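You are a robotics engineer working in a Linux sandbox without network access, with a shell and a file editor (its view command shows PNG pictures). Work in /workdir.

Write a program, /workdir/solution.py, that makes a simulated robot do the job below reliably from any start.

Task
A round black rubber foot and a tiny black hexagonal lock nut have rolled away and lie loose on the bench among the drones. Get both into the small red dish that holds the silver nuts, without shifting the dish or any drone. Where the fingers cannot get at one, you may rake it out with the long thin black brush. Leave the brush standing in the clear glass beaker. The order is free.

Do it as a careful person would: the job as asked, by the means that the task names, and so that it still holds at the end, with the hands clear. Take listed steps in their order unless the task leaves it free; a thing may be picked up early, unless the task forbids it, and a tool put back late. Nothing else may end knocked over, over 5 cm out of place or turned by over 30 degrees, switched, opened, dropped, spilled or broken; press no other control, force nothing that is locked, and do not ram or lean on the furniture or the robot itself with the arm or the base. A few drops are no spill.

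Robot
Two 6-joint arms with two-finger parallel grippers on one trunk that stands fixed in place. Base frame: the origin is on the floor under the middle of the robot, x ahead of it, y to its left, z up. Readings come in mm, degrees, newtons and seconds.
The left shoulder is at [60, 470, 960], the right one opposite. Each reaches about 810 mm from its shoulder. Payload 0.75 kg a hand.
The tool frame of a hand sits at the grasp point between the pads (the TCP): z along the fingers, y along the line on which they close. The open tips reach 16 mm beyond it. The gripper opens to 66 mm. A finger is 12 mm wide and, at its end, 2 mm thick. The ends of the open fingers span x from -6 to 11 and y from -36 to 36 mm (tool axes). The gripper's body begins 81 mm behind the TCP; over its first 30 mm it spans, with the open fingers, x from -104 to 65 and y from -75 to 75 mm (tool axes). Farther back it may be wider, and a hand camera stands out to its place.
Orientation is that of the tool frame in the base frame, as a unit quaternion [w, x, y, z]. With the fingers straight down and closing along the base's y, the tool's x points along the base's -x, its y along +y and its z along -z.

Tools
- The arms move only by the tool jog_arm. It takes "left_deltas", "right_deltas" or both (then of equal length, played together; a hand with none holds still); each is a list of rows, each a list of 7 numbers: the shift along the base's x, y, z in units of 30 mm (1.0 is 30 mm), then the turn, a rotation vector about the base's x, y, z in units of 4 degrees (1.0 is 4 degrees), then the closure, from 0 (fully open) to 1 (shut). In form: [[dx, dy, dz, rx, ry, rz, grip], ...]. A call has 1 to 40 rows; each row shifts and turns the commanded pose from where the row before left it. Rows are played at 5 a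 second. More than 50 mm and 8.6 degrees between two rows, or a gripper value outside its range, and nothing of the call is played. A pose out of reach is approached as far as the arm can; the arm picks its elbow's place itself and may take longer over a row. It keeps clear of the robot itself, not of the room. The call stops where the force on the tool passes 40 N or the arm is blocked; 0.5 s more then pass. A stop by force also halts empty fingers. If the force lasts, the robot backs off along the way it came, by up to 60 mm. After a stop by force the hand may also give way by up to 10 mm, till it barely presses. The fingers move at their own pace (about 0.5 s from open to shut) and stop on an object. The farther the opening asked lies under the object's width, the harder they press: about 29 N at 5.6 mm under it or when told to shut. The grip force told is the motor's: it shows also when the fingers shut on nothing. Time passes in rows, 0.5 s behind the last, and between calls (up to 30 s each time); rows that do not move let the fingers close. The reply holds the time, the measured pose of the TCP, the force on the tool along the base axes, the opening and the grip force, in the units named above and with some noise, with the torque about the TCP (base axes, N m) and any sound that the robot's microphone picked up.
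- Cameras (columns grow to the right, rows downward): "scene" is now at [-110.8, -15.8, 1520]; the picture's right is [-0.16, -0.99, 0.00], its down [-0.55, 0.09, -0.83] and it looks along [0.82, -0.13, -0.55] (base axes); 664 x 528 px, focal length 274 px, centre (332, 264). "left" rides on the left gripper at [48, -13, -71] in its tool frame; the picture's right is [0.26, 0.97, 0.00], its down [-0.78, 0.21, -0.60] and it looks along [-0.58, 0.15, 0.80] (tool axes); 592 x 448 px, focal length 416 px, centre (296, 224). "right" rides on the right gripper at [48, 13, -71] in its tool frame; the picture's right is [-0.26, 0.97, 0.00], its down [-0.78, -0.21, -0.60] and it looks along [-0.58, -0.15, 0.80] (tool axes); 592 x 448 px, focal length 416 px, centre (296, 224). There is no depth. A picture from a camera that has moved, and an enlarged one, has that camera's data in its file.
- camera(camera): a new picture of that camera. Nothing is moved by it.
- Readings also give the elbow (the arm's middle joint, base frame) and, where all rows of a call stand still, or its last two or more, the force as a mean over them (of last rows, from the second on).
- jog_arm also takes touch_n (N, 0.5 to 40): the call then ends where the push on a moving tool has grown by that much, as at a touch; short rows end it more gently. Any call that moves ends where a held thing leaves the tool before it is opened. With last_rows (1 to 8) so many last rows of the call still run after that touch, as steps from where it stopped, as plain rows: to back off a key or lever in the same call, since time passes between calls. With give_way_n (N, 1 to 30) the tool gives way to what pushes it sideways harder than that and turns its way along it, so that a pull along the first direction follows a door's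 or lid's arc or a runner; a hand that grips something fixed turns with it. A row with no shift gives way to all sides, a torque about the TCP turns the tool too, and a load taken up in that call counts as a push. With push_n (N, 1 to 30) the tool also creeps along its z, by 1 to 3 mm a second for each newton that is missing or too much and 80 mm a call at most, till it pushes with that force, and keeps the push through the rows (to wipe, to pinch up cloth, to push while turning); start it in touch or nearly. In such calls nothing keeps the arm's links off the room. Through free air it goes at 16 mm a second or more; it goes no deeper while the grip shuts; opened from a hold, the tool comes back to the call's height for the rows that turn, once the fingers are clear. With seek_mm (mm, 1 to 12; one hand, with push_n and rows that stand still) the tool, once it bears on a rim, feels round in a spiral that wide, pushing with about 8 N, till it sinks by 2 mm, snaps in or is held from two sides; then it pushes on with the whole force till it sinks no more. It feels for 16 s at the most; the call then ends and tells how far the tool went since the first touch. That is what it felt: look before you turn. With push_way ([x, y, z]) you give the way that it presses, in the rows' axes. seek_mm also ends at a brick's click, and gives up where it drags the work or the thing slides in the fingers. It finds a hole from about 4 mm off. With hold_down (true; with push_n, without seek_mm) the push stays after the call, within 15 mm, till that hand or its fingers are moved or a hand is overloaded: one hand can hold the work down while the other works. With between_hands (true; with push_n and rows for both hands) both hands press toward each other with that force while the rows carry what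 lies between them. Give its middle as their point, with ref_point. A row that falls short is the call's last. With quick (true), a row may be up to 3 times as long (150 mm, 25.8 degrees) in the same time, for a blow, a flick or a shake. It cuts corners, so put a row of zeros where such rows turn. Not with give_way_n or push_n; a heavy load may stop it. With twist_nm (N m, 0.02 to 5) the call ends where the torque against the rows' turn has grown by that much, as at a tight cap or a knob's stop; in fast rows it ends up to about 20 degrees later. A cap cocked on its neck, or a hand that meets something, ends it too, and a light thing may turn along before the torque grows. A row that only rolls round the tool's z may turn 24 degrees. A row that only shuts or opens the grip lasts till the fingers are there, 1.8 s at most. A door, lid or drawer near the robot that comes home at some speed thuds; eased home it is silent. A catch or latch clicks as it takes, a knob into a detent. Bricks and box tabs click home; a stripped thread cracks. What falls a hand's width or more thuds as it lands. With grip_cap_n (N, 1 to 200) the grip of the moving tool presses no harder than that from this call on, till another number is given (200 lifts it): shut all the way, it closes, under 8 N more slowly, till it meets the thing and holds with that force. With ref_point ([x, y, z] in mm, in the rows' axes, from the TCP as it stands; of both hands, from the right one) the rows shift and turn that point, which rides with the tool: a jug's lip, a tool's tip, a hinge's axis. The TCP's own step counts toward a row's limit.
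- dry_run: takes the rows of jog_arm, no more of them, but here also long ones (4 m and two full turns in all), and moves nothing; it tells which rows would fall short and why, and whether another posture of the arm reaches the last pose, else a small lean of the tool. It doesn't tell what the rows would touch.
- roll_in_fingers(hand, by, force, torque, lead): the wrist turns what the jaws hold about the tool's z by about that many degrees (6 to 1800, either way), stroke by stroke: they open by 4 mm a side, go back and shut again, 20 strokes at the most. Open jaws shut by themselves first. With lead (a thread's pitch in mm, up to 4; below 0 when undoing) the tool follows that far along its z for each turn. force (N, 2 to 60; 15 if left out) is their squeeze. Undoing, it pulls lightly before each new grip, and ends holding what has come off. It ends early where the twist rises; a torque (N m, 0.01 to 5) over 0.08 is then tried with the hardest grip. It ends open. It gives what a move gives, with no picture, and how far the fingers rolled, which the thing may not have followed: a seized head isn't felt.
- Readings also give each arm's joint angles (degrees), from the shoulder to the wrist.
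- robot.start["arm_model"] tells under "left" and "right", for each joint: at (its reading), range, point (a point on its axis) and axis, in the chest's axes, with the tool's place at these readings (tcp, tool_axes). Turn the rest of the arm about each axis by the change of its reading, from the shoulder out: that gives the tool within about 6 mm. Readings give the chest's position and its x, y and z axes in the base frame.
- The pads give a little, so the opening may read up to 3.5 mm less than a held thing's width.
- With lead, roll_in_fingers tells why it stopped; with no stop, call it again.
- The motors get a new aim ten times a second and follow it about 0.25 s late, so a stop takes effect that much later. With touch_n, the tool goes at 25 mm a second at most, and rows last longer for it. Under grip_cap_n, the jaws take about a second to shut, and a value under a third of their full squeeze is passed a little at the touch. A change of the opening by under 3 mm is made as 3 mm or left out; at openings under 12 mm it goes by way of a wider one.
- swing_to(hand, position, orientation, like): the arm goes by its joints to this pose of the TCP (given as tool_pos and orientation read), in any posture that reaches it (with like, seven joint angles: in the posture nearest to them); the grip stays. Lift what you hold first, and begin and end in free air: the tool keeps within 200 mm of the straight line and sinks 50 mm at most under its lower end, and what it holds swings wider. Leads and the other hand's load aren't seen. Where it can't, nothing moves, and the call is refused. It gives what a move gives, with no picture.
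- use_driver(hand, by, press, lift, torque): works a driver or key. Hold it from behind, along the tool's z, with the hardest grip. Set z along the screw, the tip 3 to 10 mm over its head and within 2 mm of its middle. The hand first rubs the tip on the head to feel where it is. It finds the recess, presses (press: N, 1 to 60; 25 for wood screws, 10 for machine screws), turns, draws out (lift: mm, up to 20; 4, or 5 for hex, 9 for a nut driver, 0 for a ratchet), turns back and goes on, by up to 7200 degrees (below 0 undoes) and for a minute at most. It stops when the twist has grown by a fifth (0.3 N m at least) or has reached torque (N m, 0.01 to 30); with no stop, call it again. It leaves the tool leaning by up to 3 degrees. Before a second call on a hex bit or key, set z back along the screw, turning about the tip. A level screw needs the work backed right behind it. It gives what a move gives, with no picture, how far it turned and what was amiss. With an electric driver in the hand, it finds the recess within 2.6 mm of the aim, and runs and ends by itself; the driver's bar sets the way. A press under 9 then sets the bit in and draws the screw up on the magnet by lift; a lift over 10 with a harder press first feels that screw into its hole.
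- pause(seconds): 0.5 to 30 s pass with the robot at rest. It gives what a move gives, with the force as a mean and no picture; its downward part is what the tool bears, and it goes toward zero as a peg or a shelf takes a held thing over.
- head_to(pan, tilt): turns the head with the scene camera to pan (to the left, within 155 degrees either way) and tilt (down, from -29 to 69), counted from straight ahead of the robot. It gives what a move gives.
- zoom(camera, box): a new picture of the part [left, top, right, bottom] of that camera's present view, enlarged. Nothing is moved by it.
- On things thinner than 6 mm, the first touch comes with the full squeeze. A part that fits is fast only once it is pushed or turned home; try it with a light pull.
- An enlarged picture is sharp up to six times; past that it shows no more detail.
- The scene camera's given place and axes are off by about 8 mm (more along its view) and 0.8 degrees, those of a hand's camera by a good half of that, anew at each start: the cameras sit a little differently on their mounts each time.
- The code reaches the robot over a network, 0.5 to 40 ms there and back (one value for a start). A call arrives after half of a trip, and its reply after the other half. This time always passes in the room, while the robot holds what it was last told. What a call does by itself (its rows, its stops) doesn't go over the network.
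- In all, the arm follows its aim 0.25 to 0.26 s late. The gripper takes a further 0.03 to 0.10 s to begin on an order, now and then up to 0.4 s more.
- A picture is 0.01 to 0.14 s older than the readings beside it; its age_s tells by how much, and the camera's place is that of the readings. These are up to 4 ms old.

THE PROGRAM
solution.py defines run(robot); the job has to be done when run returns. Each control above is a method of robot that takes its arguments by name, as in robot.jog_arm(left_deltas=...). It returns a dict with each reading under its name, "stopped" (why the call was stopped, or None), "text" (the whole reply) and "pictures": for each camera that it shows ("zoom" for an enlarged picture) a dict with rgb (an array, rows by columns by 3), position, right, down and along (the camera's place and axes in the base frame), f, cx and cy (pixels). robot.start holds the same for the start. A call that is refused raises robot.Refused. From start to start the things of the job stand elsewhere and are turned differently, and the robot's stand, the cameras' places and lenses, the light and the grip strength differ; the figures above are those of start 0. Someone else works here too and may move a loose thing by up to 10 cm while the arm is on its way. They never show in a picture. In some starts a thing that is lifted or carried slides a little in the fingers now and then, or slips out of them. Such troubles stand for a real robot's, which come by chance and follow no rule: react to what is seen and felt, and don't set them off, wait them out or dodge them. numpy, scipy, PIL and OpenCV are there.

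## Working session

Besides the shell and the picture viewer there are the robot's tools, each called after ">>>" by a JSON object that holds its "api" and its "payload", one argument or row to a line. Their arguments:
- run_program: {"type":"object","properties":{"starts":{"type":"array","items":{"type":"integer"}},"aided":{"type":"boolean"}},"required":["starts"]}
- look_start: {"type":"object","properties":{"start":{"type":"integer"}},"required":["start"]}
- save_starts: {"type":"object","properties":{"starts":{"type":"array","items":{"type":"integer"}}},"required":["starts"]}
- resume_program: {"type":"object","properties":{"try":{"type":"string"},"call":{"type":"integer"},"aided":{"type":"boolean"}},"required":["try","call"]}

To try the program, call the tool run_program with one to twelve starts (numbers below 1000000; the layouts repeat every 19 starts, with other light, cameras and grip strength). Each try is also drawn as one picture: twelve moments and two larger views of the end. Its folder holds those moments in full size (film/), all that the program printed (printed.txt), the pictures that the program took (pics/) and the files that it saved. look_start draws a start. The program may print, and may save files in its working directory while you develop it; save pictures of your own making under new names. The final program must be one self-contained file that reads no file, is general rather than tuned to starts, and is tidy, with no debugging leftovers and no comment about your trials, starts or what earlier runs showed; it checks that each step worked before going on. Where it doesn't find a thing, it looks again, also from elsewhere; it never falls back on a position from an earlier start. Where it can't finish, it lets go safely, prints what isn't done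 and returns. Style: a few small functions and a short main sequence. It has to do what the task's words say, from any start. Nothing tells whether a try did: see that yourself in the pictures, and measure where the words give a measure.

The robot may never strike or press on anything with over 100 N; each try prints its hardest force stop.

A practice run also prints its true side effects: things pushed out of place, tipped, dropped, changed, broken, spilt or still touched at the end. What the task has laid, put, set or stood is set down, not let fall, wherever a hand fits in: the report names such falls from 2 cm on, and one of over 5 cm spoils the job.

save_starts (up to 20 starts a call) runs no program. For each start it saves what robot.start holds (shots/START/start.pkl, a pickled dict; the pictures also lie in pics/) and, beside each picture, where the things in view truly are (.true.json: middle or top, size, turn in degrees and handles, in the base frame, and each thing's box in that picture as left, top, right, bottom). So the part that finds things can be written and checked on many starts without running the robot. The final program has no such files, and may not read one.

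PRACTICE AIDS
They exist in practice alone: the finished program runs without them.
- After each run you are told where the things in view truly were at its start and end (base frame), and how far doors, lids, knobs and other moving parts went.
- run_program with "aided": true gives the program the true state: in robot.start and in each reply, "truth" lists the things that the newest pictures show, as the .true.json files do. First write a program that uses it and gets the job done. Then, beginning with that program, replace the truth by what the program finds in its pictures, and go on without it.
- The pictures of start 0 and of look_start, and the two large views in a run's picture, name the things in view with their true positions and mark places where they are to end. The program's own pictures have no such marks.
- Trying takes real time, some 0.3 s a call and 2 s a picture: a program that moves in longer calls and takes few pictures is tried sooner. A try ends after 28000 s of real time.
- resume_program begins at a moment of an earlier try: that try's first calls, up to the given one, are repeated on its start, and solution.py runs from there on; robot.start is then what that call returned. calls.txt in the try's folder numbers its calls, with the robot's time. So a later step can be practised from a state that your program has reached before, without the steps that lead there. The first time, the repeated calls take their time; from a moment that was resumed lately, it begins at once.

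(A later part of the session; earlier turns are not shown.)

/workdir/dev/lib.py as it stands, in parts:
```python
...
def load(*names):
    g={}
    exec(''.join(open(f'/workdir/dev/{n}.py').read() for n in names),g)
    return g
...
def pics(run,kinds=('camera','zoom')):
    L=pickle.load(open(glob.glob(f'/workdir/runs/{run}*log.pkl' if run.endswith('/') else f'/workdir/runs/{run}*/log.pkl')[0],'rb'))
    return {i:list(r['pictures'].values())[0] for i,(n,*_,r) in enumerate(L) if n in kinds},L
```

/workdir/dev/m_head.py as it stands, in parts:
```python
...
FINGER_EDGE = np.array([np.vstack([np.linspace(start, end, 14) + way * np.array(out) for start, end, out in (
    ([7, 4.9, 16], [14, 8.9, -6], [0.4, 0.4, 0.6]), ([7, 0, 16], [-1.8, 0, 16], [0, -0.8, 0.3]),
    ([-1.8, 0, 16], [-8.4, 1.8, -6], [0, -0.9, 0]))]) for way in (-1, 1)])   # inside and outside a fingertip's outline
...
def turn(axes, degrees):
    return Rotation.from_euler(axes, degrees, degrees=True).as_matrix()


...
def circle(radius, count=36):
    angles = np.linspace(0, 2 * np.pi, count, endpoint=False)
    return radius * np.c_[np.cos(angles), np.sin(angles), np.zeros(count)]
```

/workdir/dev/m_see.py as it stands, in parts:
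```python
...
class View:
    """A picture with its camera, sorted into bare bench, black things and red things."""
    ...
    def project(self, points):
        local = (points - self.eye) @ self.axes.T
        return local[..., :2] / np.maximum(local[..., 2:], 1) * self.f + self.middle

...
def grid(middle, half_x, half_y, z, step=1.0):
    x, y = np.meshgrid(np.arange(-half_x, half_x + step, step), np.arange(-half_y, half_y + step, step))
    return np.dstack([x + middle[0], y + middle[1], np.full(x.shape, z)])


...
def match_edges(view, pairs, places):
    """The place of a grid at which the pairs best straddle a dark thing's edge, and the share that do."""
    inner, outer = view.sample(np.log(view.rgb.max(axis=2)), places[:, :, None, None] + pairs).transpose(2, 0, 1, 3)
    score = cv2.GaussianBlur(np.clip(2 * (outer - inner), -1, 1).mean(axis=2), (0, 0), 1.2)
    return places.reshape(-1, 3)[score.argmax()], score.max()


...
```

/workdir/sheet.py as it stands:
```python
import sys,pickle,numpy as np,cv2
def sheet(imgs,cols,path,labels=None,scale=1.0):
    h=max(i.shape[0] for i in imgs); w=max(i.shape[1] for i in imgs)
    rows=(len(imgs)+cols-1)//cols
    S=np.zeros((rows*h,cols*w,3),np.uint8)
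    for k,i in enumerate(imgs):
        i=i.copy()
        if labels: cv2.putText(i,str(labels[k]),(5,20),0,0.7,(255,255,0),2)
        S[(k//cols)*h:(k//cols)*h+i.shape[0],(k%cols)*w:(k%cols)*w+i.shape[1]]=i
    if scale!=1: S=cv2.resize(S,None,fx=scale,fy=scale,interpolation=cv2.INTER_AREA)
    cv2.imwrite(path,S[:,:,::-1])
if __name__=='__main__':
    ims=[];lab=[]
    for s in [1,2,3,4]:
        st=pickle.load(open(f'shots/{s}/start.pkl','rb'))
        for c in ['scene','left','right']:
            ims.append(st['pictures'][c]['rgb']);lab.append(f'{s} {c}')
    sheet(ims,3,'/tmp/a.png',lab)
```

>>> {"api": "run_program", "payload": {
  "starts": [1,2,4,5],
  "aided": true
}}

```text
start 1: the program ran to its end; ended at 282 s after 269 calls; force stops 0; side effects: none; picture: runs/017_start1/film.png
truly, at the start (base frame, mm): rubber foot middle [453.0, -201.0, 911.0], turned 180.0 degrees; nut dish middle [494.0, -38.0, 911.0], turned -73.0 degrees; lock nut middle [410.0, -313.0, 904.0], turned -70.0 degrees; flux brush middle [397.0, 52.0, 906.0], turned -90.0 degrees; lab beaker middle [624.0, 220.0, 947.0], turned 159.0 degrees; propeller nut middle [441.0, -275.0, 938.0], turned -90.0 degrees; long-range drone motor middle [441.0, -275.0, 920.0], turned to 0.0 degrees (shut 0.0, open 360.0); propeller middle [582.0, -241.0, 904.0], turned 157.0 degrees; screw-on propeller middle [373.0, -525.0, 1000.0], turned -90.0 degrees; long-range drone middle [535.0, -405.0, 945.0], turned -94.0 degrees; cargo drone motor middle [379.0, -536.0, 987.0], turned to -0.0 degrees (shut 0.0, open 360.0); propeller nut middle [640.0, -286.0, 938.0], turned -90.0 degrees; calibration key middle [655.0, 563.0, 945.0], slid to -0.0 (shut 0.0, open 2.0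); long-range drone motor middle [640.0, -286.0, 920.0], turned to 0.0 degrees (shut 0.0, open 360.0); long-range drone motor middle [412.0, -518.0, 920.0], turned to 0.0 degrees (shut 0.0, open 360.0)
truly, at the end (base frame, mm): rubber foot middle [400.0, -274.0, 911.0], turned 166.0 degrees; nut dish middle [494.0, -38.0, 911.0], turned -73.0 degrees; lock nut middle [406.0, -320.0, 904.0], turned -71.0 degrees; flux brush middle [622.0, 200.0, 977.0], turned 119.0 degrees; lab beaker middle [624.0, 220.0, 947.0], turned 159.0 degrees; cargo drone tracking ball middle [412.0, -609.0, 1109.0], turned 178.0 degrees; screw-on propeller middle [373.0, -525.0, 1000.0], turned -90.0 degrees; cargo drone motor middle [379.0, -536.0, 987.0], turned to -0.0 degrees (shut 0.0, open 360.0); propeller nut middle [412.0, -518.0, 938.0], turned -90.0 degrees; long-range drone motor middle [412.0, -518.0, 920.0], turned to -0.0 degrees (shut 0.0, open 360.0); propeller nut middle [442.0, -275.0, 938.0], turned -90.0 degrees; long-range drone motor middle [442.0, -275.0, 920.0], turned to -0.0 degrees (shut 0.0, open 360.0); long-range drone middle [535.0, -405.0, 945.0], turned -94.0 degrees; screw-on propeller middle [585.0, -532.0, 1000.0], turned -90.0 degrees; cargo drone middle [489.0, -678.0, 1000.0], turned 178.0 degrees; cargo drone motor middle [591.0, -543.0, 987.0], turned to -0.0 degrees (shut 0.0, open 360.0)
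truly, parts that move: long-range drone motor turns from 0 (shut) to 360 (open) degrees: 0 at the start, 0 to 0 on the way, -0 at the end; cargo drone motor turns from 0 (shut) to 360 (open) degrees: -0 at the start, -0 to -0 on the way, -0 at the end; calibration key slides from 0 (shut) to 2 (open) mm: -0 at the start, -0 to -0 on the way, -0 at the end; long-range drone motor turns from 0 (shut) to 360 (open) degrees: 0 at the start, 0 to 0 on the way, -0 at the end; long-range drone motor turns from 0 (shut) to 360 (open) degrees: 0 at the start, 0 to 0 on the way, -0 at the end; cargo drone motor turns from 0 (shut) to 360 (open) degrees: -0 at the start, -0 to -0 on the way, -0 at the end; cargo drone motor turns from 0 (shut) to 360 (open) degrees: -0 at the start, -0 to -0 on the way, -0 at the end; box clasp turns from 0 (shut) to 120 (open) degrees: 0 at the start, 0 to 0 on the way, 0 at the end

start 2: the program ran to its end; ended at 7 s after 7 calls; force stops 0; side effects: none; picture: runs/017_start2/film.png
truly, at the start (base frame, mm): rubber foot middle [389.0, -117.0, 911.0], turned -82.0 degrees; nut dish middle [480.0, -120.0, 911.0], turned -90.0 degrees; lock nut middle [360.0, -313.0, 904.0], turned -70.0 degrees; flux brush middle [347.0, 52.0, 906.0], turned -90.0 degrees; lab beaker middle [434.0, 258.0, 947.0], turned 36.0 degrees; propeller nut middle [391.0, -275.0, 938.0], turned -90.0 degrees; long-range drone motor middle [391.0, -275.0, 920.0], turned to 0.0 degrees (shut 0.0, open 360.0); spare nut middle [468.0, -141.0, 906.0], turned -84.0 degrees; spare nut middle [461.0, -118.0, 906.0], turned -67.0 degrees; spare nut middle [463.0, -92.0, 906.0], turned -71.0 degrees; spare nut middle [494.0, -144.0, 906.0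], turned -55.0 degrees; spare nut middle [497.0, -121.0, 906.0], turned -41.0 degrees; spare nut middle [496.0, -98.0, 906.0], turned -75.0 degrees; propeller middle [532.0, -241.0, 904.0], turned 157.0 degrees; long-range drone middle [485.0, -405.0, 945.0], turned -94.0 degrees; propeller nut middle [590.0, -286.0, 938.0], turned -90.0 degrees
truly, at the end (base frame, mm): rubber foot middle [389.0, -117.0, 911.0], turned -82.0 degrees; nut dish middle [480.0, -120.0, 911.0], turned -90.0 degrees; flux brush middle [347.0, 52.0, 906.0], turned -90.0 degrees; lab beaker middle [434.0, 258.0, 947.0], turned 36.0 degrees; cargo drone tracking ball middle [362.0, -609.0, 1109.0], turned 178.0 degrees; cargo drone tracking ball middle [361.0, -593.0, 1076.0], turned 178.0 degrees; screw-on propeller middle [323.0, -525.0, 1000.0], turned -90.0 degrees; cargo drone motor middle [329.0, -536.0, 987.0], turned to -0.0 degrees (shut 0.0, open 360.0); propeller nut middle [362.0, -518.0, 938.0], turned -90.0 degrees; long-range drone motor middle [362.0, -518.0, 920.0], turned to 0.0 degrees (shut 0.0, open 360.0); propeller nut middle [391.0, -275.0, 938.0], turned -90.0 degrees; long-range drone motor middle [391.0, -275.0, 920.0], turned to 0.0 degrees (shut 0.0, open 360.0); screw-on propeller middle [535.0, -532.0, 1000.0], turned -90.0 degrees; long-range drone middle [485.0, -405.0, 945.0], turned -94.0 degrees; cargo drone motor middle [541.0, -543.0, 987.0], turned to -0.0 degrees (shut 0.0, open 360.0); cargo drone middle [439.0, -678.0, 1000.0], turned 178.0 degrees
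truly, parts that move: long-range drone motor turns from 0 (shut) to 360 (open) degrees: 0 at the start, 0 to 0 on the way, 0 at the end; cargo drone motor turns from 0 (shut) to 360 (open) degrees: -0 at the start, -0 to -0 on the way, -0 at the end; long-range drone motor turns from 0 (shut) to 360 (open) degrees: 0 at the start, 0 to 0 on the way, 0 at the end; long-range drone motor turns from 0 (shut) to 360 (open) degrees: 0 at the start, 0 to 0 on the way, 0 at the end; cargo drone motor turns from 0 (shut) to 360 (open) degrees: -0 at the start, -0 to -0 on the way, -0 at the end; long-range drone motor turns from 0 (shut) to 360 (open) degrees: 0 at the start, 0 to 0 on the way, 0 at the end

start 4: the program ran to its end; ended at 7 s after 7 calls; force stops 0; side effects: none; picture: runs/017_start4/film.png
truly, at the start (base frame, mm): rubber foot middle [360.0, -198.0, 911.0], turned -88.0 degrees; nut dish middle [449.0, -89.0, 911.0], turned -87.0 degrees; lock nut middle [360.0, -313.0, 904.0], turned -70.0 degrees; flux brush middle [347.0, 52.0, 906.0], turned -90.0 degrees; lab beaker middle [544.0, 247.0, 947.0], turned 72.0 degrees; propeller nut middle [391.0, -275.0, 938.0], turned -90.0 degrees; long-range drone motor middle [391.0, -275.0, 920.0], turned to 0.0 degrees (shut 0.0, open 360.0); spare nut middle [438.0, -111.0, 906.0], turned -80.0 degrees; spare nut middle [464.0, -112.0, 906.0], turned -51.0 degrees; spare nut middle [466.0, -89.0, 906.0], turned -38.0 degrees; propeller middle [532.0, -241.0, 904.0], turned 157.0 degrees; long-range drone middle [485.0, -405.0, 945.0], turned -94.0 degrees; propeller nut middle [590.0, -286.0, 938.0], turned -90.0 degrees; screw-on propeller middle [323.0, -525.0, 1000.0],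 turned -90.0 degrees; calibration key middle [605.0, 563.0, 945.0], slid to -0.0 (shut 0.0, open 2.0); cargo drone motor middle [329.0, -536.0, 987.0], turned to -0.0 degrees (shut 0.0, open 360.0)
truly, at the end (base frame, mm): rubber foot middle [360.0, -198.0, 911.0], turned -88.0 degrees; nut dish middle [449.0, -89.0, 911.0], turned -87.0 degrees; flux brush middle [347.0, 52.0, 906.0], turned -90.0 degrees; lab beaker middle [544.0, 247.0, 947.0], turned 72.0 degrees; cargo drone tracking ball middle [362.0, -609.0, 1109.0], turned 178.0 degrees; cargo drone tracking ball middle [361.0, -593.0, 1076.0], turned 178.0 degrees; screw-on propeller middle [323.0, -525.0, 1000.0], turned -90.0 degrees; cargo drone motor middle [329.0, -536.0, 987.0], turned to -0.0 degrees (shut 0.0, open 360.0); propeller nut middle [362.0, -518.0, 938.0], turned -90.0 degrees; long-range drone motor middle [362.0, -518.0, 920.0], turned to 0.0 degrees (shut 0.0, open 360.0); propeller nut middle [391.0, -275.0, 938.0], turned -90.0 degrees; long-range drone motor middle [391.0, -275.0, 920.0], turned to 0.0 degrees (shut 0.0, open 360.0); screw-on propeller middle [535.0, -532.0, 1000.0], turned -90.0 degrees; long-range drone middle [485.0, -405.0, 945.0], turned -94.0 degrees; cargo drone motor middle [541.0, -543.0, 987.0], turned to -0.0 degrees (shut 0.0, open 360.0); cargo drone middle [439.0, -678.0, 1000.0], turned 178.0 degrees
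truly, parts that move: long-range drone motor turns from 0 (shut) to 360 (open) degrees: 0 at the start, 0 to 0 on the way, 0 at the end; calibration key slides from 0 (shut) to 2 (open) mm: -0 at the start, -0 to -0 on the way, -0 at the end; cargo drone motor turns from 0 (shut) to 360 (open) degrees: -0 at the start, -0 to -0 on the way, -0 at the end; long-range drone motor turns from 0 (shut) to 360 (open) degrees: 0 at the start, 0 to 0 on the way, 0 at the end; long-range drone motor turns from 0 (shut) to 360 (open) degrees: 0 at the start, 0 to 0 on the way, 0 at the end; cargo drone motor turns from 0 (shut) to 360 (open) degrees: -0 at the start, -0 to -0 on the way, -0 at the end; long-range drone motor turns from 0 (shut) to 360 (open) degrees: 0 at the start, 0 to 0 on the way, 0 at the end; cargo drone motor turns from 0 (shut) to 360 (open) degrees: -0 at the start, -0 to -0 on the way, -0 at the end

start 5: the program ran to its end; ended at 9 s after 7 calls; force stops 0; side effects: none; picture: runs/017_start5/film.png
truly, at the start (base frame, mm): rubber foot middle [383.0, -51.0, 911.0], turned -35.0 degrees; nut dish middle [494.0, 27.0, 911.0], turned -55.0 degrees; lock nut middle [410.0, -213.0, 904.0], turned -70.0 degrees; flux brush middle [397.0, 152.0, 906.0], turned -90.0 degrees; lab beaker middle [604.0, 274.0, 947.0], turned 91.0 degrees; propeller nut middle [441.0, -175.0, 938.0], turned -90.0 degrees; long-range drone motor middle [441.0, -175.0, 920.0], turned to 0.0 degrees (shut 0.0, open 360.0); spare nut middle [496.0, 3.0, 906.0], turned -48.0 degrees; screw-on propeller middle [373.0, -425.0, 1000.0], turned -90.0 degrees; cargo drone motor middle [379.0, -436.0, 987.0], turned to -0.0 degrees (shut 0.0, open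 360.0); spare nut middle [519.0, 15.0, 906.0], turned -19.0 degrees; long-range drone middle [534.0, -305.0, 945.0], turned -94.0 degrees; long-range drone motor middle [411.0, -418.0, 920.0], turned to 0.0 degrees (shut 0.0, open 360.0); propeller middle [581.0, -141.0, 904.0], turned 157.0 degrees; scout drone motor middle [728.0, 213.0, 1059.0], turned to -0.0 degrees (shut 0.0, open 360.0)
truly, at the end (base frame, mm): rubber foot middle [383.0, -51.0, 911.0], turned -35.0 degrees; nut dish middle [494.0, 27.0, 911.0], turned -55.0 degrees; flux brush middle [397.0, 152.0, 906.0], turned -90.0 degrees; lab beaker middle [604.0, 274.0, 947.0], turned 91.0 degrees; cargo drone tracking ball middle [411.0, -509.0, 1109.0], turned 178.0 degrees; cargo drone tracking ball middle [411.0, -493.0, 1076.0], turned 178.0 degrees; screw-on propeller middle [373.0, -425.0, 1000.0], turned -90.0 degrees; cargo drone motor middle [379.0, -436.0, 987.0], turned to -0.0 degrees (shut 0.0, open 360.0); propeller nut middle [411.0, -418.0, 938.0], turned -90.0 degrees; long-range drone motor middle [411.0, -418.0, 920.0], turned to 0.0 degrees (shut 0.0, open 360.0); cargo drone middle [489.0, -578.0, 1000.0], turned 178.0 degrees; screw-on propeller middle [360.0, -720.0, 1000.0], turned -90.0 degrees; cargo drone motor middle [370.0, -713.0, 987.0], turned to -0.0 degrees (shut 0.0, open 360.0); screw-on propeller middle [585.0, -432.0, 1000.0], turned -90.0 degrees; cargo drone motor middle [591.0, -443.0, 987.0], turned to -0.0 degrees (shut 0.0, open 360.0); propeller nut middle [441.0, -175.0, 938.0], turned -90.0 degrees
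truly, parts that move: long-range drone motor turns from 0 (shut) to 360 (open) degrees: 0 at the start, 0 to 0 on the way, 0 at the end; cargo drone motor turns from 0 (shut) to 360 (open) degrees: -0 at the start, -0 to -0 on the way, -0 at the end; long-range drone motor turns from 0 (shut) to 360 (open) degrees: 0 at the start, 0 to 0 on the way, 0 at the end; scout drone motor turns from 0 (shut) to 360 (open) degrees: -0 at the start, -0 to -0 on the way, -0 at the end; cargo drone motor turns from 0 (shut) to 360 (open) degrees: -0 at the start, -0 to -0 on the way, -0 at the end; long-range drone motor turns from 0 (shut) to 360 (open) degrees: 0 at the start, 0 to 0 on the way, 0 at the end; cargo drone motor turns from 0 (shut) to 360 (open) degrees: -0 at the start, -0 to -0 on the way, -0 at the end; cargo drone motor turns from 0 (shut) to 360 (open) degrees: -0 at the start, -0 to -0 on the way, -0 at the end
```

```bash
cd /workdir; grep -v mount runs/017_start1/dev.txt | cut -c1-220; for s in 2 4 5; do tail -12 runs/017_start$s/dev.txt | cut -c1-200; done
```

```text
[10 7] contents [[29, 17, 5, 0], [2, 19, 6, 0], [-21, 13, 6, 0], [22, -15, 5, 0], [-1, -17, 5, 0], [-24, -13, 5, 0]]
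[10 7] bench: beaker [614. 217. 995.] dish [482.9 -42.1 900. ] sights [[([ 396.2, -316.5])], [([ 442.4, -206. ])], [([380.4,  96.9])]] placed []
[10 7] plan 14.3 right (0, -90, 10)
[13 13] locate lock nut [([-13.3,   8.5])] ('true', [410.0, -313.0, 904.0], 0, [([-27.1,   5. ])])
[13 13] track [ 0. -1.  0.] 73
[15 15] track [2. 4. 0.] 35
[24 24] touch [-0.3  0.2 -0.2  1.7  3.6] [4.5, 1.4, 19.1]
[26 25] track [ 8.5 -7.5  0. ] 46
[26 25] level 901.6 off [9.5 3.2 1.1]
[31 30] track [ 0.5 -5.   0. ] 59
[31 30] level 901.6 off [ 3.  -1.5  0.9]
[36 35] track [-0.5  0.   0. ] 48
[36 35] level 901.6 off [-0.5 -1.2  0.2]
[37 41] soft 18.9 [-0.9 -0.9 -1.4]
[38 42] gripped 0.0 901.6 [1.1, -0.9, 9.0]
Trouble: the fingers missed the lock nut
[47 49] contents [[29, 17, 5, 0], [2, 19, 6, 0], [-21, 13, 6, 0], [22, -15, 5, 0], [-1, -16, 5, 0], [-24, -13, 5, 0]]
[47 49] bench: beaker [614. 217. 995.] dish [482.9 -42.  900. ] sights [[([ 394.1, -327.3])], [([ 442.4, -206. ])], [([380.4,  96.9])]] placed []
[47 49] plan 18.6 right (0, 10, 10)
[50 53] locate lock nut [([ 4.7, -7.3])] ('true', [407.0, -323.0, 904.0], 0, [([ -8.2, -11.6])])
[50 53] track [1.5 0.5 0. ] 63
[52 55] track [ 3.5 -2.   0. ] 53
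[58 62] touch [0.4 2.2 4. ] [4.0, 1.4, 17.7]
[60 63] track [1.5 0.  0. ] 57
[60 63] level 905.7 off [-1.   0.9  1.1]
[65 68] track [-0.5  0.5  0. ] 61
[65 68] level 905.7 off [ 0.2 -0.4  0.4]
[66 71] soft 0.0 [ 0.6 -0.8 -1.4]
[67 72] gripped 0.0 905.7 [1.5, -0.7, 3.5]
Trouble: the fingers missed the lock nut
[76 78] contents [[28, 17, 5, 0], [2, 19, 5, 0], [-21, 13, 6, 0], [22, -15, 5, 0], [-1, -16, 5, 0], [-24, -13, 5, 0]]
[76 78] bench: beaker [614. 217. 995.] dish [482.9 -42.  900. ] sights [[([ 394.1, -327.2])], [([ 442.4, -206. ])], [([380.4,  97. ])]] placed []
[76 78] plan 18.6 right (0, 10, 10)
[79 82] locate lock nut [([ 4.7, -7.4])] ('true', [407.0, -323.0, 904.0], 0, [([ -8.2, -11.6])])
[79 82] track [1.  0.5 0. ] 63
[81 84] track [ 3. -1.  0.] 58
[87 91] touch [1.3 3.1] [2.3, 2.0, 17.6]
[89 92] track [ 2. -1.  0.] 62
[89 92] level 906.0 off [-1.2 -0.4  1.2]
[95 98] track [ 2. 11.  0.] 36
[95 98] level 906.0 off [8.6 8.3 0.1]
[101 104] track [-9.  9.  0.] 38
[101 104] level 906.0 off [-2.4 11.4 -0.2]
[106 108] track [-9.  9.  0.] 39
[106 108] level 906.0 off [-2.7 11.8 -0.4]
[107 112] soft 0.0 [10.3 -9.6  1.2]
[108 113] gripped 0.0 906.0 [4.3, -0.4, 10.3]
Trouble: the fingers missed the lock nut
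[117 120] contents [[28, 17, 5, 0], [2, 19, 6, 0], [-21, 13, 6, 0], [22, -15, 5, 0], [-1, -16, 5, 0], [-24, -13, 5, 0]]
[117 120] bench: beaker [614. 217. 995.] dish [482.9 -42.  900. ] sights [[([ 392.7, -323.3])], [([ 442.4, -206. ])], [([380.4,  97. ])]] placed []
[117 120] plan 17.4 right (0, -80, 10)
[120 125] locate lock nut [([-9.2,  2.7])] ('true', [406.0, -320.0, 904.0], 0, [([-22.5,  -0.6])])
[120 125] track [ 0.5 -1.5  0. ] 77
[122 127] track [5.5 0.5 0. ] 40
[128 134] touch [1.7 3.2] [1.4, 1.1, 12.9]
[130 135] track [6. 3. 0.] 31
Trouble: the lock nut is no longer before the fingers
[138 141] contents [[28, 17, 5, 0], [2, 19, 6, 0], [-21, 13, 6, 0], [22, -15, 5, 0], [-1, -17, 5, 0], [-24, -13, 5, 0]]
[138 141] bench: beaker [614. 217. 995.] dish [482.9 -42.  900. ] sights [[([ 393.1, -323.3])], [([ 442.4, -206. ])], [([380.4,  97. ])]] placed []
[138 141] plan 3.3 right (10, 0, 10)
[141 146] locate rubber foot [([ 5.2, -6.8]), ([ -5.4, -73.2])] ('true', [453.0, -201.0, 911.0], 0, [([ -5.4, -11.8])])
[141 146] track [0.5 0.  0. ] 74
[143 148] track [-5.5 16.   0. ] 14
Trouble: the rubber foot is no longer before the fingers
[151 154] contents [[29, 17, 5, 0], [2, 19, 6, 0], [-21, 13, 6, 0], [22, -15, 5, 0], [-1, -17, 5, 0], [-24, -13, 5, 0]]
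[151 154] bench: beaker [614. 217. 995.] dish [482.9 -42.  900. ] sights [[([ 393.1, -323.3])], [([ 389.1, -278.8])], [([380.4,  97. ])]] placed []
[151 154] plan 12.3 right (10, 0, 10)
[154 158] locate rubber foot [([ 4.8, -4.7])] ('true', [400.0, -274.0, 911.0], 0, [([-6.1, -9.5])])
[154 158] track [0. 0. 0.] 74
[156 160] track [ 0.5 -0.5  0. ] 43
[163 168] touch [ 0.3 -0.3  1.4  3.3] [-2.5, 0.5, 11.2]
[165 169] track [ 3.  -2.5  0. ] 36
[165 169] level 902.2 off [ 0.9 -4.   9. ]
[170 174] track [3.5 1.  0. ] 34
Trouble: the rubber foot is no longer before the fingers
[178 180] contents [[28, 17, 5, 0], [2, 19, 5, 0], [-21, 13, 6, 0], [22, -15, 5, 0], [-1, -16, 5, 0], [-24, -13, 5, 0]]
[178 180] bench: beaker [614. 217. 995.] dish [482.9 -42.  900. ] sights [[([ 393.3, -323.4])], [([ 389.1, -278.8])], [([380.4,  97. ])]] placed []
[178 180] plan 12.3 right (10, 0, 10)
[181 184] locate rubber foot [([ 4.3, -5. ])] ('true', [400.0, -274.0, 911.0], 0, [([-6.6, -9.8])])
[181 184] track [0. 0. 0.] 74
[183 186] track [0.5 0.5 0. ] 48
[190 194] touch [0.1 0.3 1.3 3.2] [0.8, 0.6, 15.2]
[192 194] track [ 4. -3.  0.] 34
Trouble: the rubber foot is no longer before the fingers
[200 200] contents [[29, 17, 5, 0], [2, 19, 6, 0], [-21, 13, 6, 0], [22, -15, 5, 0], [-1, -16, 5, 0], [-24, -13, 5, 0]]
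[200 200] bench: beaker [614. 217. 995.] dish [482.9 -42.  900. ] sights [[([ 393.2, -323.4])], [([ 389.1, -278.8])], [([380.4,  97. ])]] placed []
[200 200] plan 12.3 right (10, 0, 10)
[203 204] locate rubber foot [([ 4.8, -5. ])] ('true', [400.0, -274.0, 911.0], 0, [([-6. , -9.7])])
[203 204] track [0. 0. 0.] 74
[205 206] track [1. 0. 0.] 44
[213 215] touch [ 0.7 -0.3  1.4  3.4] [3.9, 1.8, 16.6]
[215 216] track [ 3.5 -2.5  0. ] 34
Trouble: the rubber foot is no longer before the fingers
[223 221] contents [[28, 17, 5, 0], [2, 19, 6, 0], [-21, 13, 6, 0], [22, -15, 5, 0], [-1, -16, 5, 0], [-24, -13, 5, 0]]
[223 221] bench: beaker [614. 217. 995.] dish [482.9 -42.  900. ] sights [[([ 393.3, -323.4])], [([ 389.1, -278.7])], [([380.4,  97. ])]] placed []
[223 221] plan 1.0 left ((-44.54517021170666), 30, 0, -20)
[226 227] locate brush [([ 10.6, -19.5])] ('true', [397.0, 52.0, 906.0], 90, [([-6. , 25.4])])
[228 230] locate brush [([ 0.9, 10.6])] ('true', [397.0, 52.0, 906.0], 90, [([-5.2, 36. ])])
[235 237] touch [-0.3  0.8  2.7] [2.0, 1.5, 11.7]
[236 238] level 905.4 off [-5.5 -0.3  1.2]
[241 243] level 905.4 off [ 1.3 -0.9 -0.3]
[242 246] soft 6.2 [ 0.2  1.3 -1. ]
[243 247] gripped 6.2 905.4 [2.1, -0.8, 6.7]
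[244 250] lifted 6.2 base [21.7 -0.   7.6]
[247 258] beaker [614. 217. 995.] end [ 624.6  211.2 1034.4] expected [ 613.7  217.7 1019.8] 6.2 ('brush-beaker', ([ -6., -18., 157.]), [1021.0, 1187.0], 'tilt', 87, 'beaker', [624.0, 220.0, 947.0], 0)
[249 260] beaker [614. 217. 995.] end [ 611.1  216.1 1012.9] expected [ 613.3  217.3 1016.8] 6.2 ('brush-beaker', ([-17., -13., 140.]), [1004.0, 1170.0], 'tilt', 87, 'beaker', [624.0, 220.0, 947.0], 0)
[257 269] touch [-0.7  0.  -0.3 -0.2  0.4  1.9  3.6] [4.8, -0.4, 8.8]
[258 270] floor ('brush-beaker', ([-14., -15.,  39.]), [903.0, 1068.0], 'tilt', 87, 'beaker', [624.0, 220.0, 947.0], 0)
[259 272] leaned ('brush-beaker', ([  1., -23.,  37.]), [903.0, 1065.0], 'tilt', 87, 'beaker', [624.0, 220.0, 947.0], 0)
[261 275] released ('brush-beaker', ([ -2., -20.,  30.]), [899.0, 1054.0], 'tilt', 77, 'beaker', [624.0, 220.0, 947.0], 0)
[269 282] contents [[28, 17, 5, 0], [2, 19, 6, 0], [-21, 13, 6, 0], [22, -15, 5, 0], [-1, -16, 5, 0], [-24, -13, 5, 0]]
[269 282] bench: beaker [614. 217. 995.] dish [482.8 -42.  900. ] sights [[([ 393.1, -323.4])], [([ 389.1, -278.9])], []] placed ['brush']
Not done: lock nut, rubber foot
  File "solution.py", line 481, in head_view
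    parts = [robot.zoom(camera="scene", box=[left, top, left + width, top + width * 66 / 83])["pictures"]["zoom"] for left in lefts]
             ~~~~~~~~~~^^^^^^^^^^^^^^^^^^^^^^^^^^^^^^^^^^^^^^^^^^^^^^^^^^^^^^^^^^^^^^^^^^^^^^
  File "solution.py", line 826, in call
    r = f(**kw); s._t(r); s.log.append((name, kw, r))
           ~~~~~~~~~~~~^^
Refused: -41.5 is not a number from 0 to 664

  File "solution.py", line 481, in head_view
    parts = [robot.zoom(camera="scene", box=[left, top, left + width, top + width * 66 / 83])["pictures"]["zoom"] for left in lefts]
             ~~~~~~~~~~^^^^^^^^^^^^^^^^^^^^^^^^^^^^^^^^^^^^^^^^^^^^^^^^^^^^^^^^^^^^^^^^^^^^^^
  File "solution.py", line 826, in call
    r = f(**kw); s._t(r); s.log.append((name, kw, r))
           ~~~~~~~~~~~~^^
Refused: -41.5 is not a number from 0 to 664

  File "solution.py", line 481, in head_view
    parts = [robot.zoom(camera="scene", box=[left, top, left + width, top + width * 66 / 83])["pictures"]["zoom"] for left in lefts]
             ~~~~~~~~~~^^^^^^^^^^^^^^^^^^^^^^^^^^^^^^^^^^^^^^^^^^^^^^^^^^^^^^^^^^^^^^^^^^^^^^
  File "solution.py", line 826, in call
    r = f(**kw); s._t(r); s.log.append((name, kw, r))
           ~~~~~~~~~~~~^^
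Refused: -41.5 is not a number from 0 to 664
```

```bash
cd /workdir/dev; cat lib.py show.py mos.py; python - <<'E'
import pickle
log=pickle.load(open('/workdir/runs/017_start1/log.pkl','rb'))
k=0
for i,(n,kw,r) in enumerate(log):
    if n in('camera','zoom'):
        print(k,i,n,kw['camera'],end=' | ');k+=1
E
```

```text
import pickle,glob,json,sys
sys.path.insert(0,'/workdir')
from sheet import sheet
def load(*names):
    g={}
    exec(''.join(open(f'/workdir/dev/{n}.py').read() for n in names),g)
    return g
def masks(v):
    import numpy as np
    im=v.rgb.clip(0,255).astype('uint8').copy()
    im[v.black]=(0,0,255);im[v.red]=(255,0,0);im[~v.black&~v.red&~v.bare]=(0,255,0)
    return im
def pics(run,kinds=('camera','zoom')):
    L=pickle.load(open(glob.glob(f'/workdir/runs/{run}*log.pkl' if run.endswith('/') else f'/workdir/runs/{run}*/log.pkl')[0],'rb'))
    return {i:list(r['pictures'].values())[0] for i,(n,*_,r) in enumerate(L) if n in kinds},L
import sys;sys.path.insert(0,'/workdir/dev')
from lib import *
globals().update(load('m_head','m_see'))
P,L=pics(sys.argv[1]);ks=[int(k) for k in sys.argv[3:]];mode=sys.argv[2]
ims=[P[k]['rgb'] for k in ks] if 'r' in mode else []
if 'm' in mode: ims+=[masks(View(P[k])) for k in ks]
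sheet(ims,min(len(ks),4 if len(ks)!=6 else 3),'/tmp/a.png',ks*2,0.8)
import sys;sys.path.insert(0,'/workdir/dev')
from lib import *
import numpy as np,cv2
def mosaic(s):
    P,L=pics(f'007_start{s}/');ks=sorted(P)
    f=1050.;t=[P[k] for k in ks[1:4]]
    cx=max(f/p['f']*p['cx'] for p in t);cy=min(f/p['f']*p['cy'] for p in t)
    W=int(cx+max(f/p['f']*(664-p['cx']) for p in t));H=int(cy+min(f/p['f']*(528-p['cy']) for p in t))
    C=np.zeros((H,W,3),np.uint8)
    for p in t:
        k=f/p['f'];M=np.array([[k,0,cx-k*p['cx']+(k-1)/2],[0,k,cy-k*p['cy']+(k-1)/2]])
        w=cv2.warpAffine(p['rgb'],M,(W,H),borderMode=cv2.BORDER_REPLICATE);m=cv2.warpAffine(np.ones((528,664),np.uint8),M,(W,H),flags=cv2.INTER_NEAREST)
        C[m>0]=w[m>0]
    T={}
    for e in L:
        for q in (e[2] or {}).get('truth') or []: T[q['name']]=q
    return dict(t[0],rgb=C,f=f,cx=cx,cy=cy),T,P[ks[4]],L
S=(0,1,3,4,5,6,7,8,9,10)
if __name__=='__main__':
    globals().update(load('m_arm','m_view'))
    ims=[]
    for s in (1,5,7,9):
        p,T,_,_=mosaic(s);ims+=[p['rgb'],masks(View(p))]
    sheet(ims,2,'/tmp/a.png',None,0.68)
0 6 camera scene | 1 7 zoom scene | 2 8 zoom scene | 3 9 zoom scene | 4 10 zoom scene | 5 13 camera right | 6 15 camera right | 7 26 camera right | 8 31 camera right | 9 36 camera right | 10 43 camera scene | 11 44 zoom scene | 12 45 zoom scene | 13 46 zoom scene | 14 47 zoom scene | 15 50 camera right | 16 52 camera right | 17 60 camera right | 18 65 camera right | 19 72 camera scene | 20 73 zoom scene | 21 74 zoom scene | 22 75 zoom scene | 23 76 zoom scene | 24 79 camera right | 25 81 camera right | 26 89 camera right | 27 95 camera right | 28 101 camera right | 29 106 camera right | 30 113 camera scene | 31 114 zoom scene | 32 115 zoom scene | 33 116 zoom scene | 34 117 zoom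 scene | 35 120 camera right | 36 122 camera right | 37 130 camera right | 38 134 camera scene | 39 135 zoom scene | 40 136 zoom scene | 41 137 zoom scene | 42 138 zoom scene | 43 141 camera right | 44 143 camera right | 45 147 camera scene | 46 148 zoom scene | 47 149 zoom scene | 48 150 zoom scene | 49 151 zoom scene | 50 154 camera right | 51 156 camera right | 52 165 camera right | 53 170 camera right | 54 174 camera scene | 55 175 zoom scene | 56 176 zoom scene | 57 177 zoom scene | 58 178 zoom scene | 59 181 camera right | 60 183 camera right | 61 192 camera right | 62 196 camera scene | 63 197 zoom scene | 64 198 zoom scene | 65 199 zoom scene | 66 200 zoom scene | 67 203 camera right | 68 205 camera right | 69 215 camera right | 70 219 camera scene | 71 220 zoom scene | 72 221 zoom scene | 73 222 zoom scene | 74 223 zoom scene | 75 226 camera left | 76 228 camera left | 77 247 zoom scene | 78 249 zoom scene | 79 265 camera scene | 80 266 zoom scene | 81 267 zoom scene | 82 268 zoom scene | 83 269 zoom scene | 
```

```bash
cd /workdir/dev; python show.py 017_start1/ r 13 15 26 36 50 52 60 65 154 156 165 170
```

```text
(no output)
```

View /tmp/a.png

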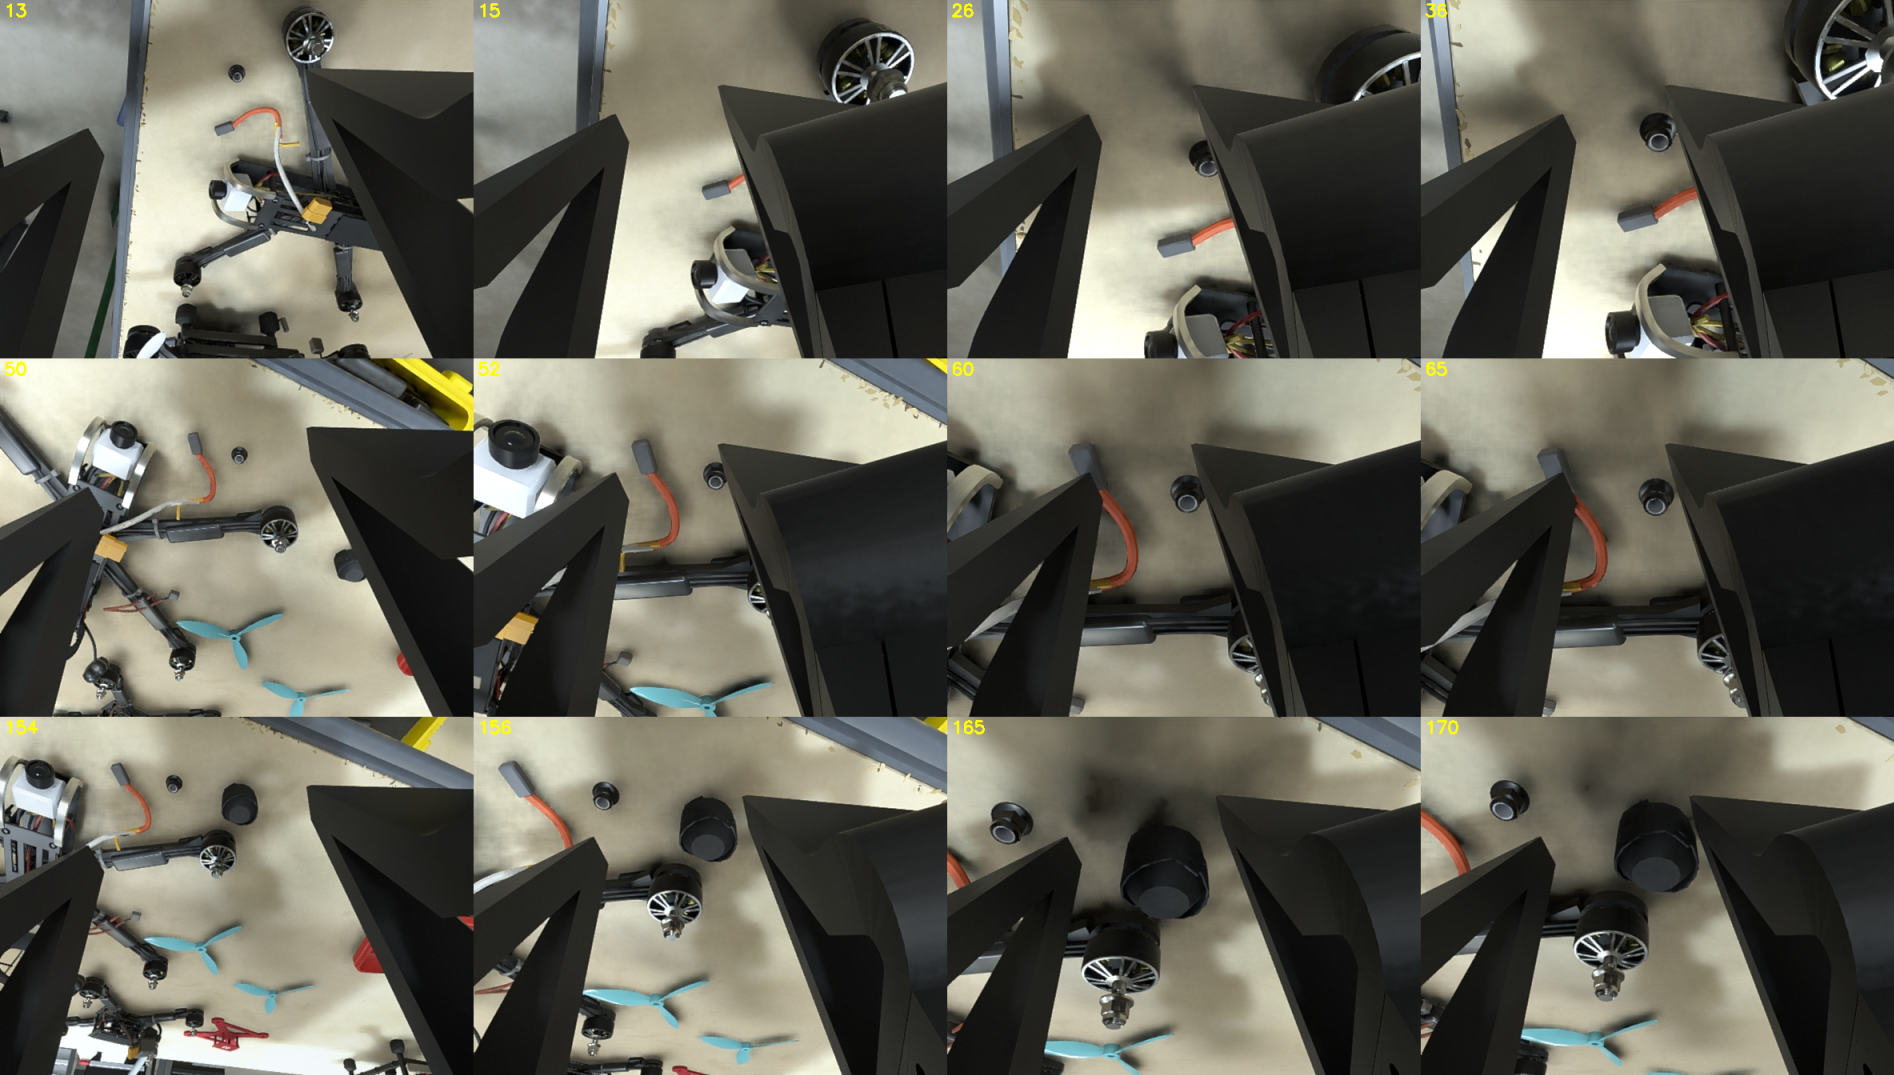

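```bash
cd /workdir/dev; grep mount ../runs/017_start1/dev.txt | cut -c1-100 | head -14; python - <<'E'
from lib import *
globals().update(load('m_head','m_see'))
P,L=pics('017_start1/')
import cv2
ims=[]
for k in (50,60,65):
    v=View(P[k]); 
    r=[e[2] for e in L[:k] if e[2] and 'right_tool_pos' in e[2]][-1]
    pos=np.array(r['right_tool_pos']);rot=Rotation.from_quat(r['right_orientation'],scalar_first=True).as_matrix();op=r['right_opening']
    print(k,op,(v.eye-pos)@rot,v.axes@rot,v.f,v.middle)
    im=P[k]['rgb'].copy()
    for side in(-1,1):
        pts=(FINGER_EDGE+[0,op/2,0])*[1,side,1]@rot.T+pos
        for p in v.project(pts.mean(axis=0)): cv2.circle(im,tuple(np.rint(p).astype(int)),1,(0,255,0),-1)
    ims.append(im)
sheet(ims,3,'/tmp/a.png',None,1.0)
E
```

```text
[13 13] mount [0. 0. 0.] [47.7 54.4]
[15 15] mount [0. 0. 0.] [25.5 62.5]
[26 25] mount [0. 0. 0.] [31.8 51.3]
[31 30] mount [0. 0. 0.] [35.3 51.9]
[36 35] mount [0. 0. 0.] [39.1 50.4]
[50 53] mount [0. 0. 0.] [53.5 58.8]
[52 55] mount [0. 0. 0.] [33.  53.5]
[60 63] mount [0. 0. 0.] [43.9 65.5]
[65 68] mount [0. 0. 0.] [47.6 68.7]
[79 82] mount [0. 0. 0.] [59.1 56.1]
[81 84] mount [0. 0. 0.] [36.9 57.2]
[89 92] mount [0. 0. 0.] [47.9 66.8]
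[95 98] mount [-6.8  9.  -3.5] [72.4 76.4]
[101 104] mount [-11.5   0.2  18.7] [68.5 65.8]
50 66.0 [ 49.63615169  12.43995359 -70.1       ] [[-0.25771843  0.96626014  0.0013    ]
 [-0.77647022 -0.2062987  -0.5954    ]
 [-0.57502856 -0.15439248  0.8034    ]] 415.5 [295.5 223.5]
60 30.7 [ 49.64687461  12.06788509 -70.38582237] [[-2.55607059e-01  9.66841297e-01 -1.94811148e-04]
 [-7.76287603e-01 -2.05304522e-01 -5.95856712e-01]
 [-5.76099646e-01 -1.52216980e-01  8.03005267e-01]] 415.5 [295.5 223.5]
65 31.0 [ 49.40802186  12.43878294 -70.0073143 ] [[-0.25589051  0.96676036  0.00125613]
 [-0.7756144  -0.20446753 -0.59721246]
 [-0.57700153 -0.15370145  0.80208029]] 415.5 [295.5 223.5]
```

View /tmp/a.png

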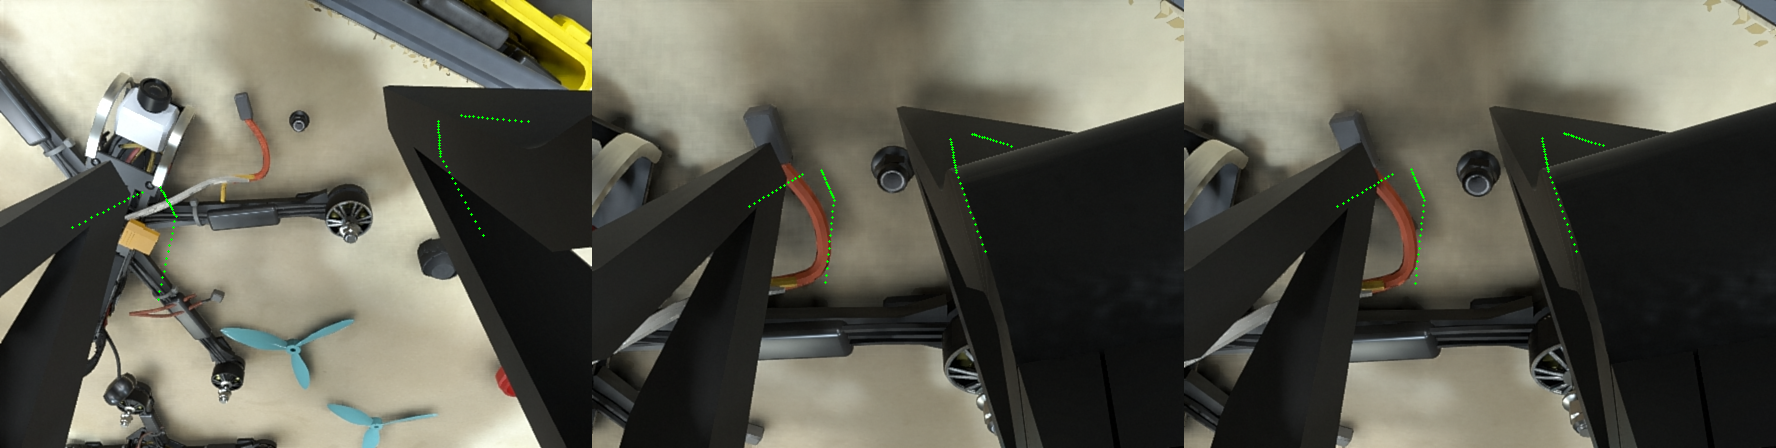

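```bash
cd /workdir/dev; ls ../shots | tr '\n' ' '; cat > mt.py <<'E'
from lib import *
globals().update(load('m_head','m_see'))
import time
def est(view,pos,rot,op,R=22):
    pairs=(FINGER_EDGE+[0,op/2,0])
    lum=np.log(view.rgb.max(axis=2))
    both=np.concatenate([pairs*[1,s,1] for s in(-1,1)],axis=1)@rot.T
    frame=rot@turn('y',-27)
    best=[]
    for z in np.arange(-16,17,4):
        shifts=grid([0,0],R,R,z,0.7)@frame.T
        p,s=match_edges(view,both,pos+shifts); best.append((s,*((pos-p)@rot)))
    return np.array(best)
if __name__=='__main__':
  np.set_printoptions(suppress=True,precision=1,linewidth=200)
  for s in sorted(map(int,__import__('os').listdir('../shots'))):
    S=pickle.load(open(f'../shots/{s}/start.pkl','rb'))
    out=[]
    for side in('left','right'):
        v=View(S['pictures'][side]);pos=np.array(S[side+'_tool_pos']);rot=Rotation.from_quat(S[side+'_orientation'],scalar_first=True).as_matrix()
        b=est(v,pos,rot,S[side+'_opening']);r=b[b[:,0].argmax()];r[0]*=100
        out.append(r)
    print(s,*out)
E
time python mt.py
```

```text
0 1 10 11 12 13 14 15 16 17 18 19 2 20 21 22 23 24 25 26 27 28 29 3 30 31 32 33 34 35 36 37 38 4 5 6 7 8 9 0 [72.   2.8  1.7  1.4] [65.3  1.5 -0.4  0.8]
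1 [76.1  1.5  1.7 -3.7] [63.9 -6.6 10.8 -3.4]
2 [70.5 -5.9  3.1  6. ] [65.   4.6  2.4 -2.2]
3 [68.7 -0.9 -0.4  4. ] [ 50.7   9.4  -8.1 -13.2]
4 [68.5 -3.4  0.3  7.3] [60.  -2.2  1.7 -1.1]
5 [77.7 -3.4 -0.4  2.7] [68.2 -3.5 -1.8 -6.3]
6 [71.5 -2.8  2.4  3.1] [46.5 -5.3 -6.7  1.8]
7 [66.6 -2.8  0.3  3.1] [70.6  3.9  2.4 -7. ]
8 [73.  -0.3  0.3  4.3] [69.7 -1.5  2.4  3.7]
9 [76.   7.6 -0.4 -5.1] [73.8  1.4  1.  -8.3]
10 [69.4 -0.2 -0.4  8.9] [74.   1.5  3.8  0.8]
11 [64.  -5.3  1.7  1.8] [66.2 -5.2 -1.1  6.3]
12 [71.9  5.8  1.7 -1.5] [61.  -6.5  3.8  1.2]
13 [76.3  4.   4.5  2. ] [45.8 -2.1  1.   7.9]
14 [76.6  5.2 -4.6 -1.8] [67.4 -0.4  3.1 -0.2]
15 [66.2 -1.5 -2.5  3.7] [70.2 -1.5 -1.1  8.2]
16 [63.4 -0.4 -0.4 -0.2] [52.5  2.8 -3.2  1.4]
17 [74.   0.9  1.   5. ] [46.2  4.  -1.1  2. ]
18 [71.7  0.9  4.5  0.5] [69.9  3.4  1.7  1.7]
19 [69.1 -1.6 -1.8 -0.8] [67.3  5.2 -0.4 -1.8]
20 [74.4  1.5 -3.9 -3.7] [63.7 -4.6  1.   6.6]
21 [74.8  2.1 -2.5 -3.4] [58.5 -0.9 -0.4  4. ]
22 [72.4 -0.3 -2.5  4.3] [54.1 -4.6 -2.5  6.6]
23 [74.   7.7 -3.9 -0.6] [58.3  5.2  2.4 -1.8]
24 [75.3 -1.5 -0.4  3.7] [69.1 -4.7  1.7  2.1]
25 [71.5 -3.4  3.1  2.7] [54.4 -5.3 -2.5  1.8]
26 [69.   1.5  0.3 -3.7] [71.1  2.7 -2.5 -7.6]
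27 [71.8 -0.9 -2.5  4. ] [69.1  1.5 -3.2 -3.7]
28 [69.7 -8.4 -2.5  4.7] [68.9 -1.   5.9 -0.5]
29 [73.   2.7  1.  -3.1] [61.3 -7.8  0.3  0.5]
30 [54.3 -7.1  1.   5.4] [64.3  1.4  2.4 -8.3]
31 [74.6  7.   1.7 -5.4] [67.1  2.1  3.1 -3.4]
32 [67.6 -4.6  0.3  6.6] [44.3 10.7 -9.5 -8. ]
33 [75.4 -3.4  1.7  2.7] [63.1 -0.3 -3.2  4.3]
34 [72.8 -2.2  1.   3.4] [ 63.5   3.8   3.8 -11.5]
35 [62.5 -6.5 -0.4  5.7] [69.  -4.7 -2.5  2.1]
36 [71.   1.5 -3.2  0.8] [49.5  3.9  3.1 -7. ]
37 [76.1  2.8 -1.1  1.4] [71.7 -0.2 -1.8  8.9]
38 [74.2  5.3 -1.8  2.7] [66.2  1.5 -3.9  0.8]
real	0m36.725s
user	0m32.476s
sys	0m4.138s
```

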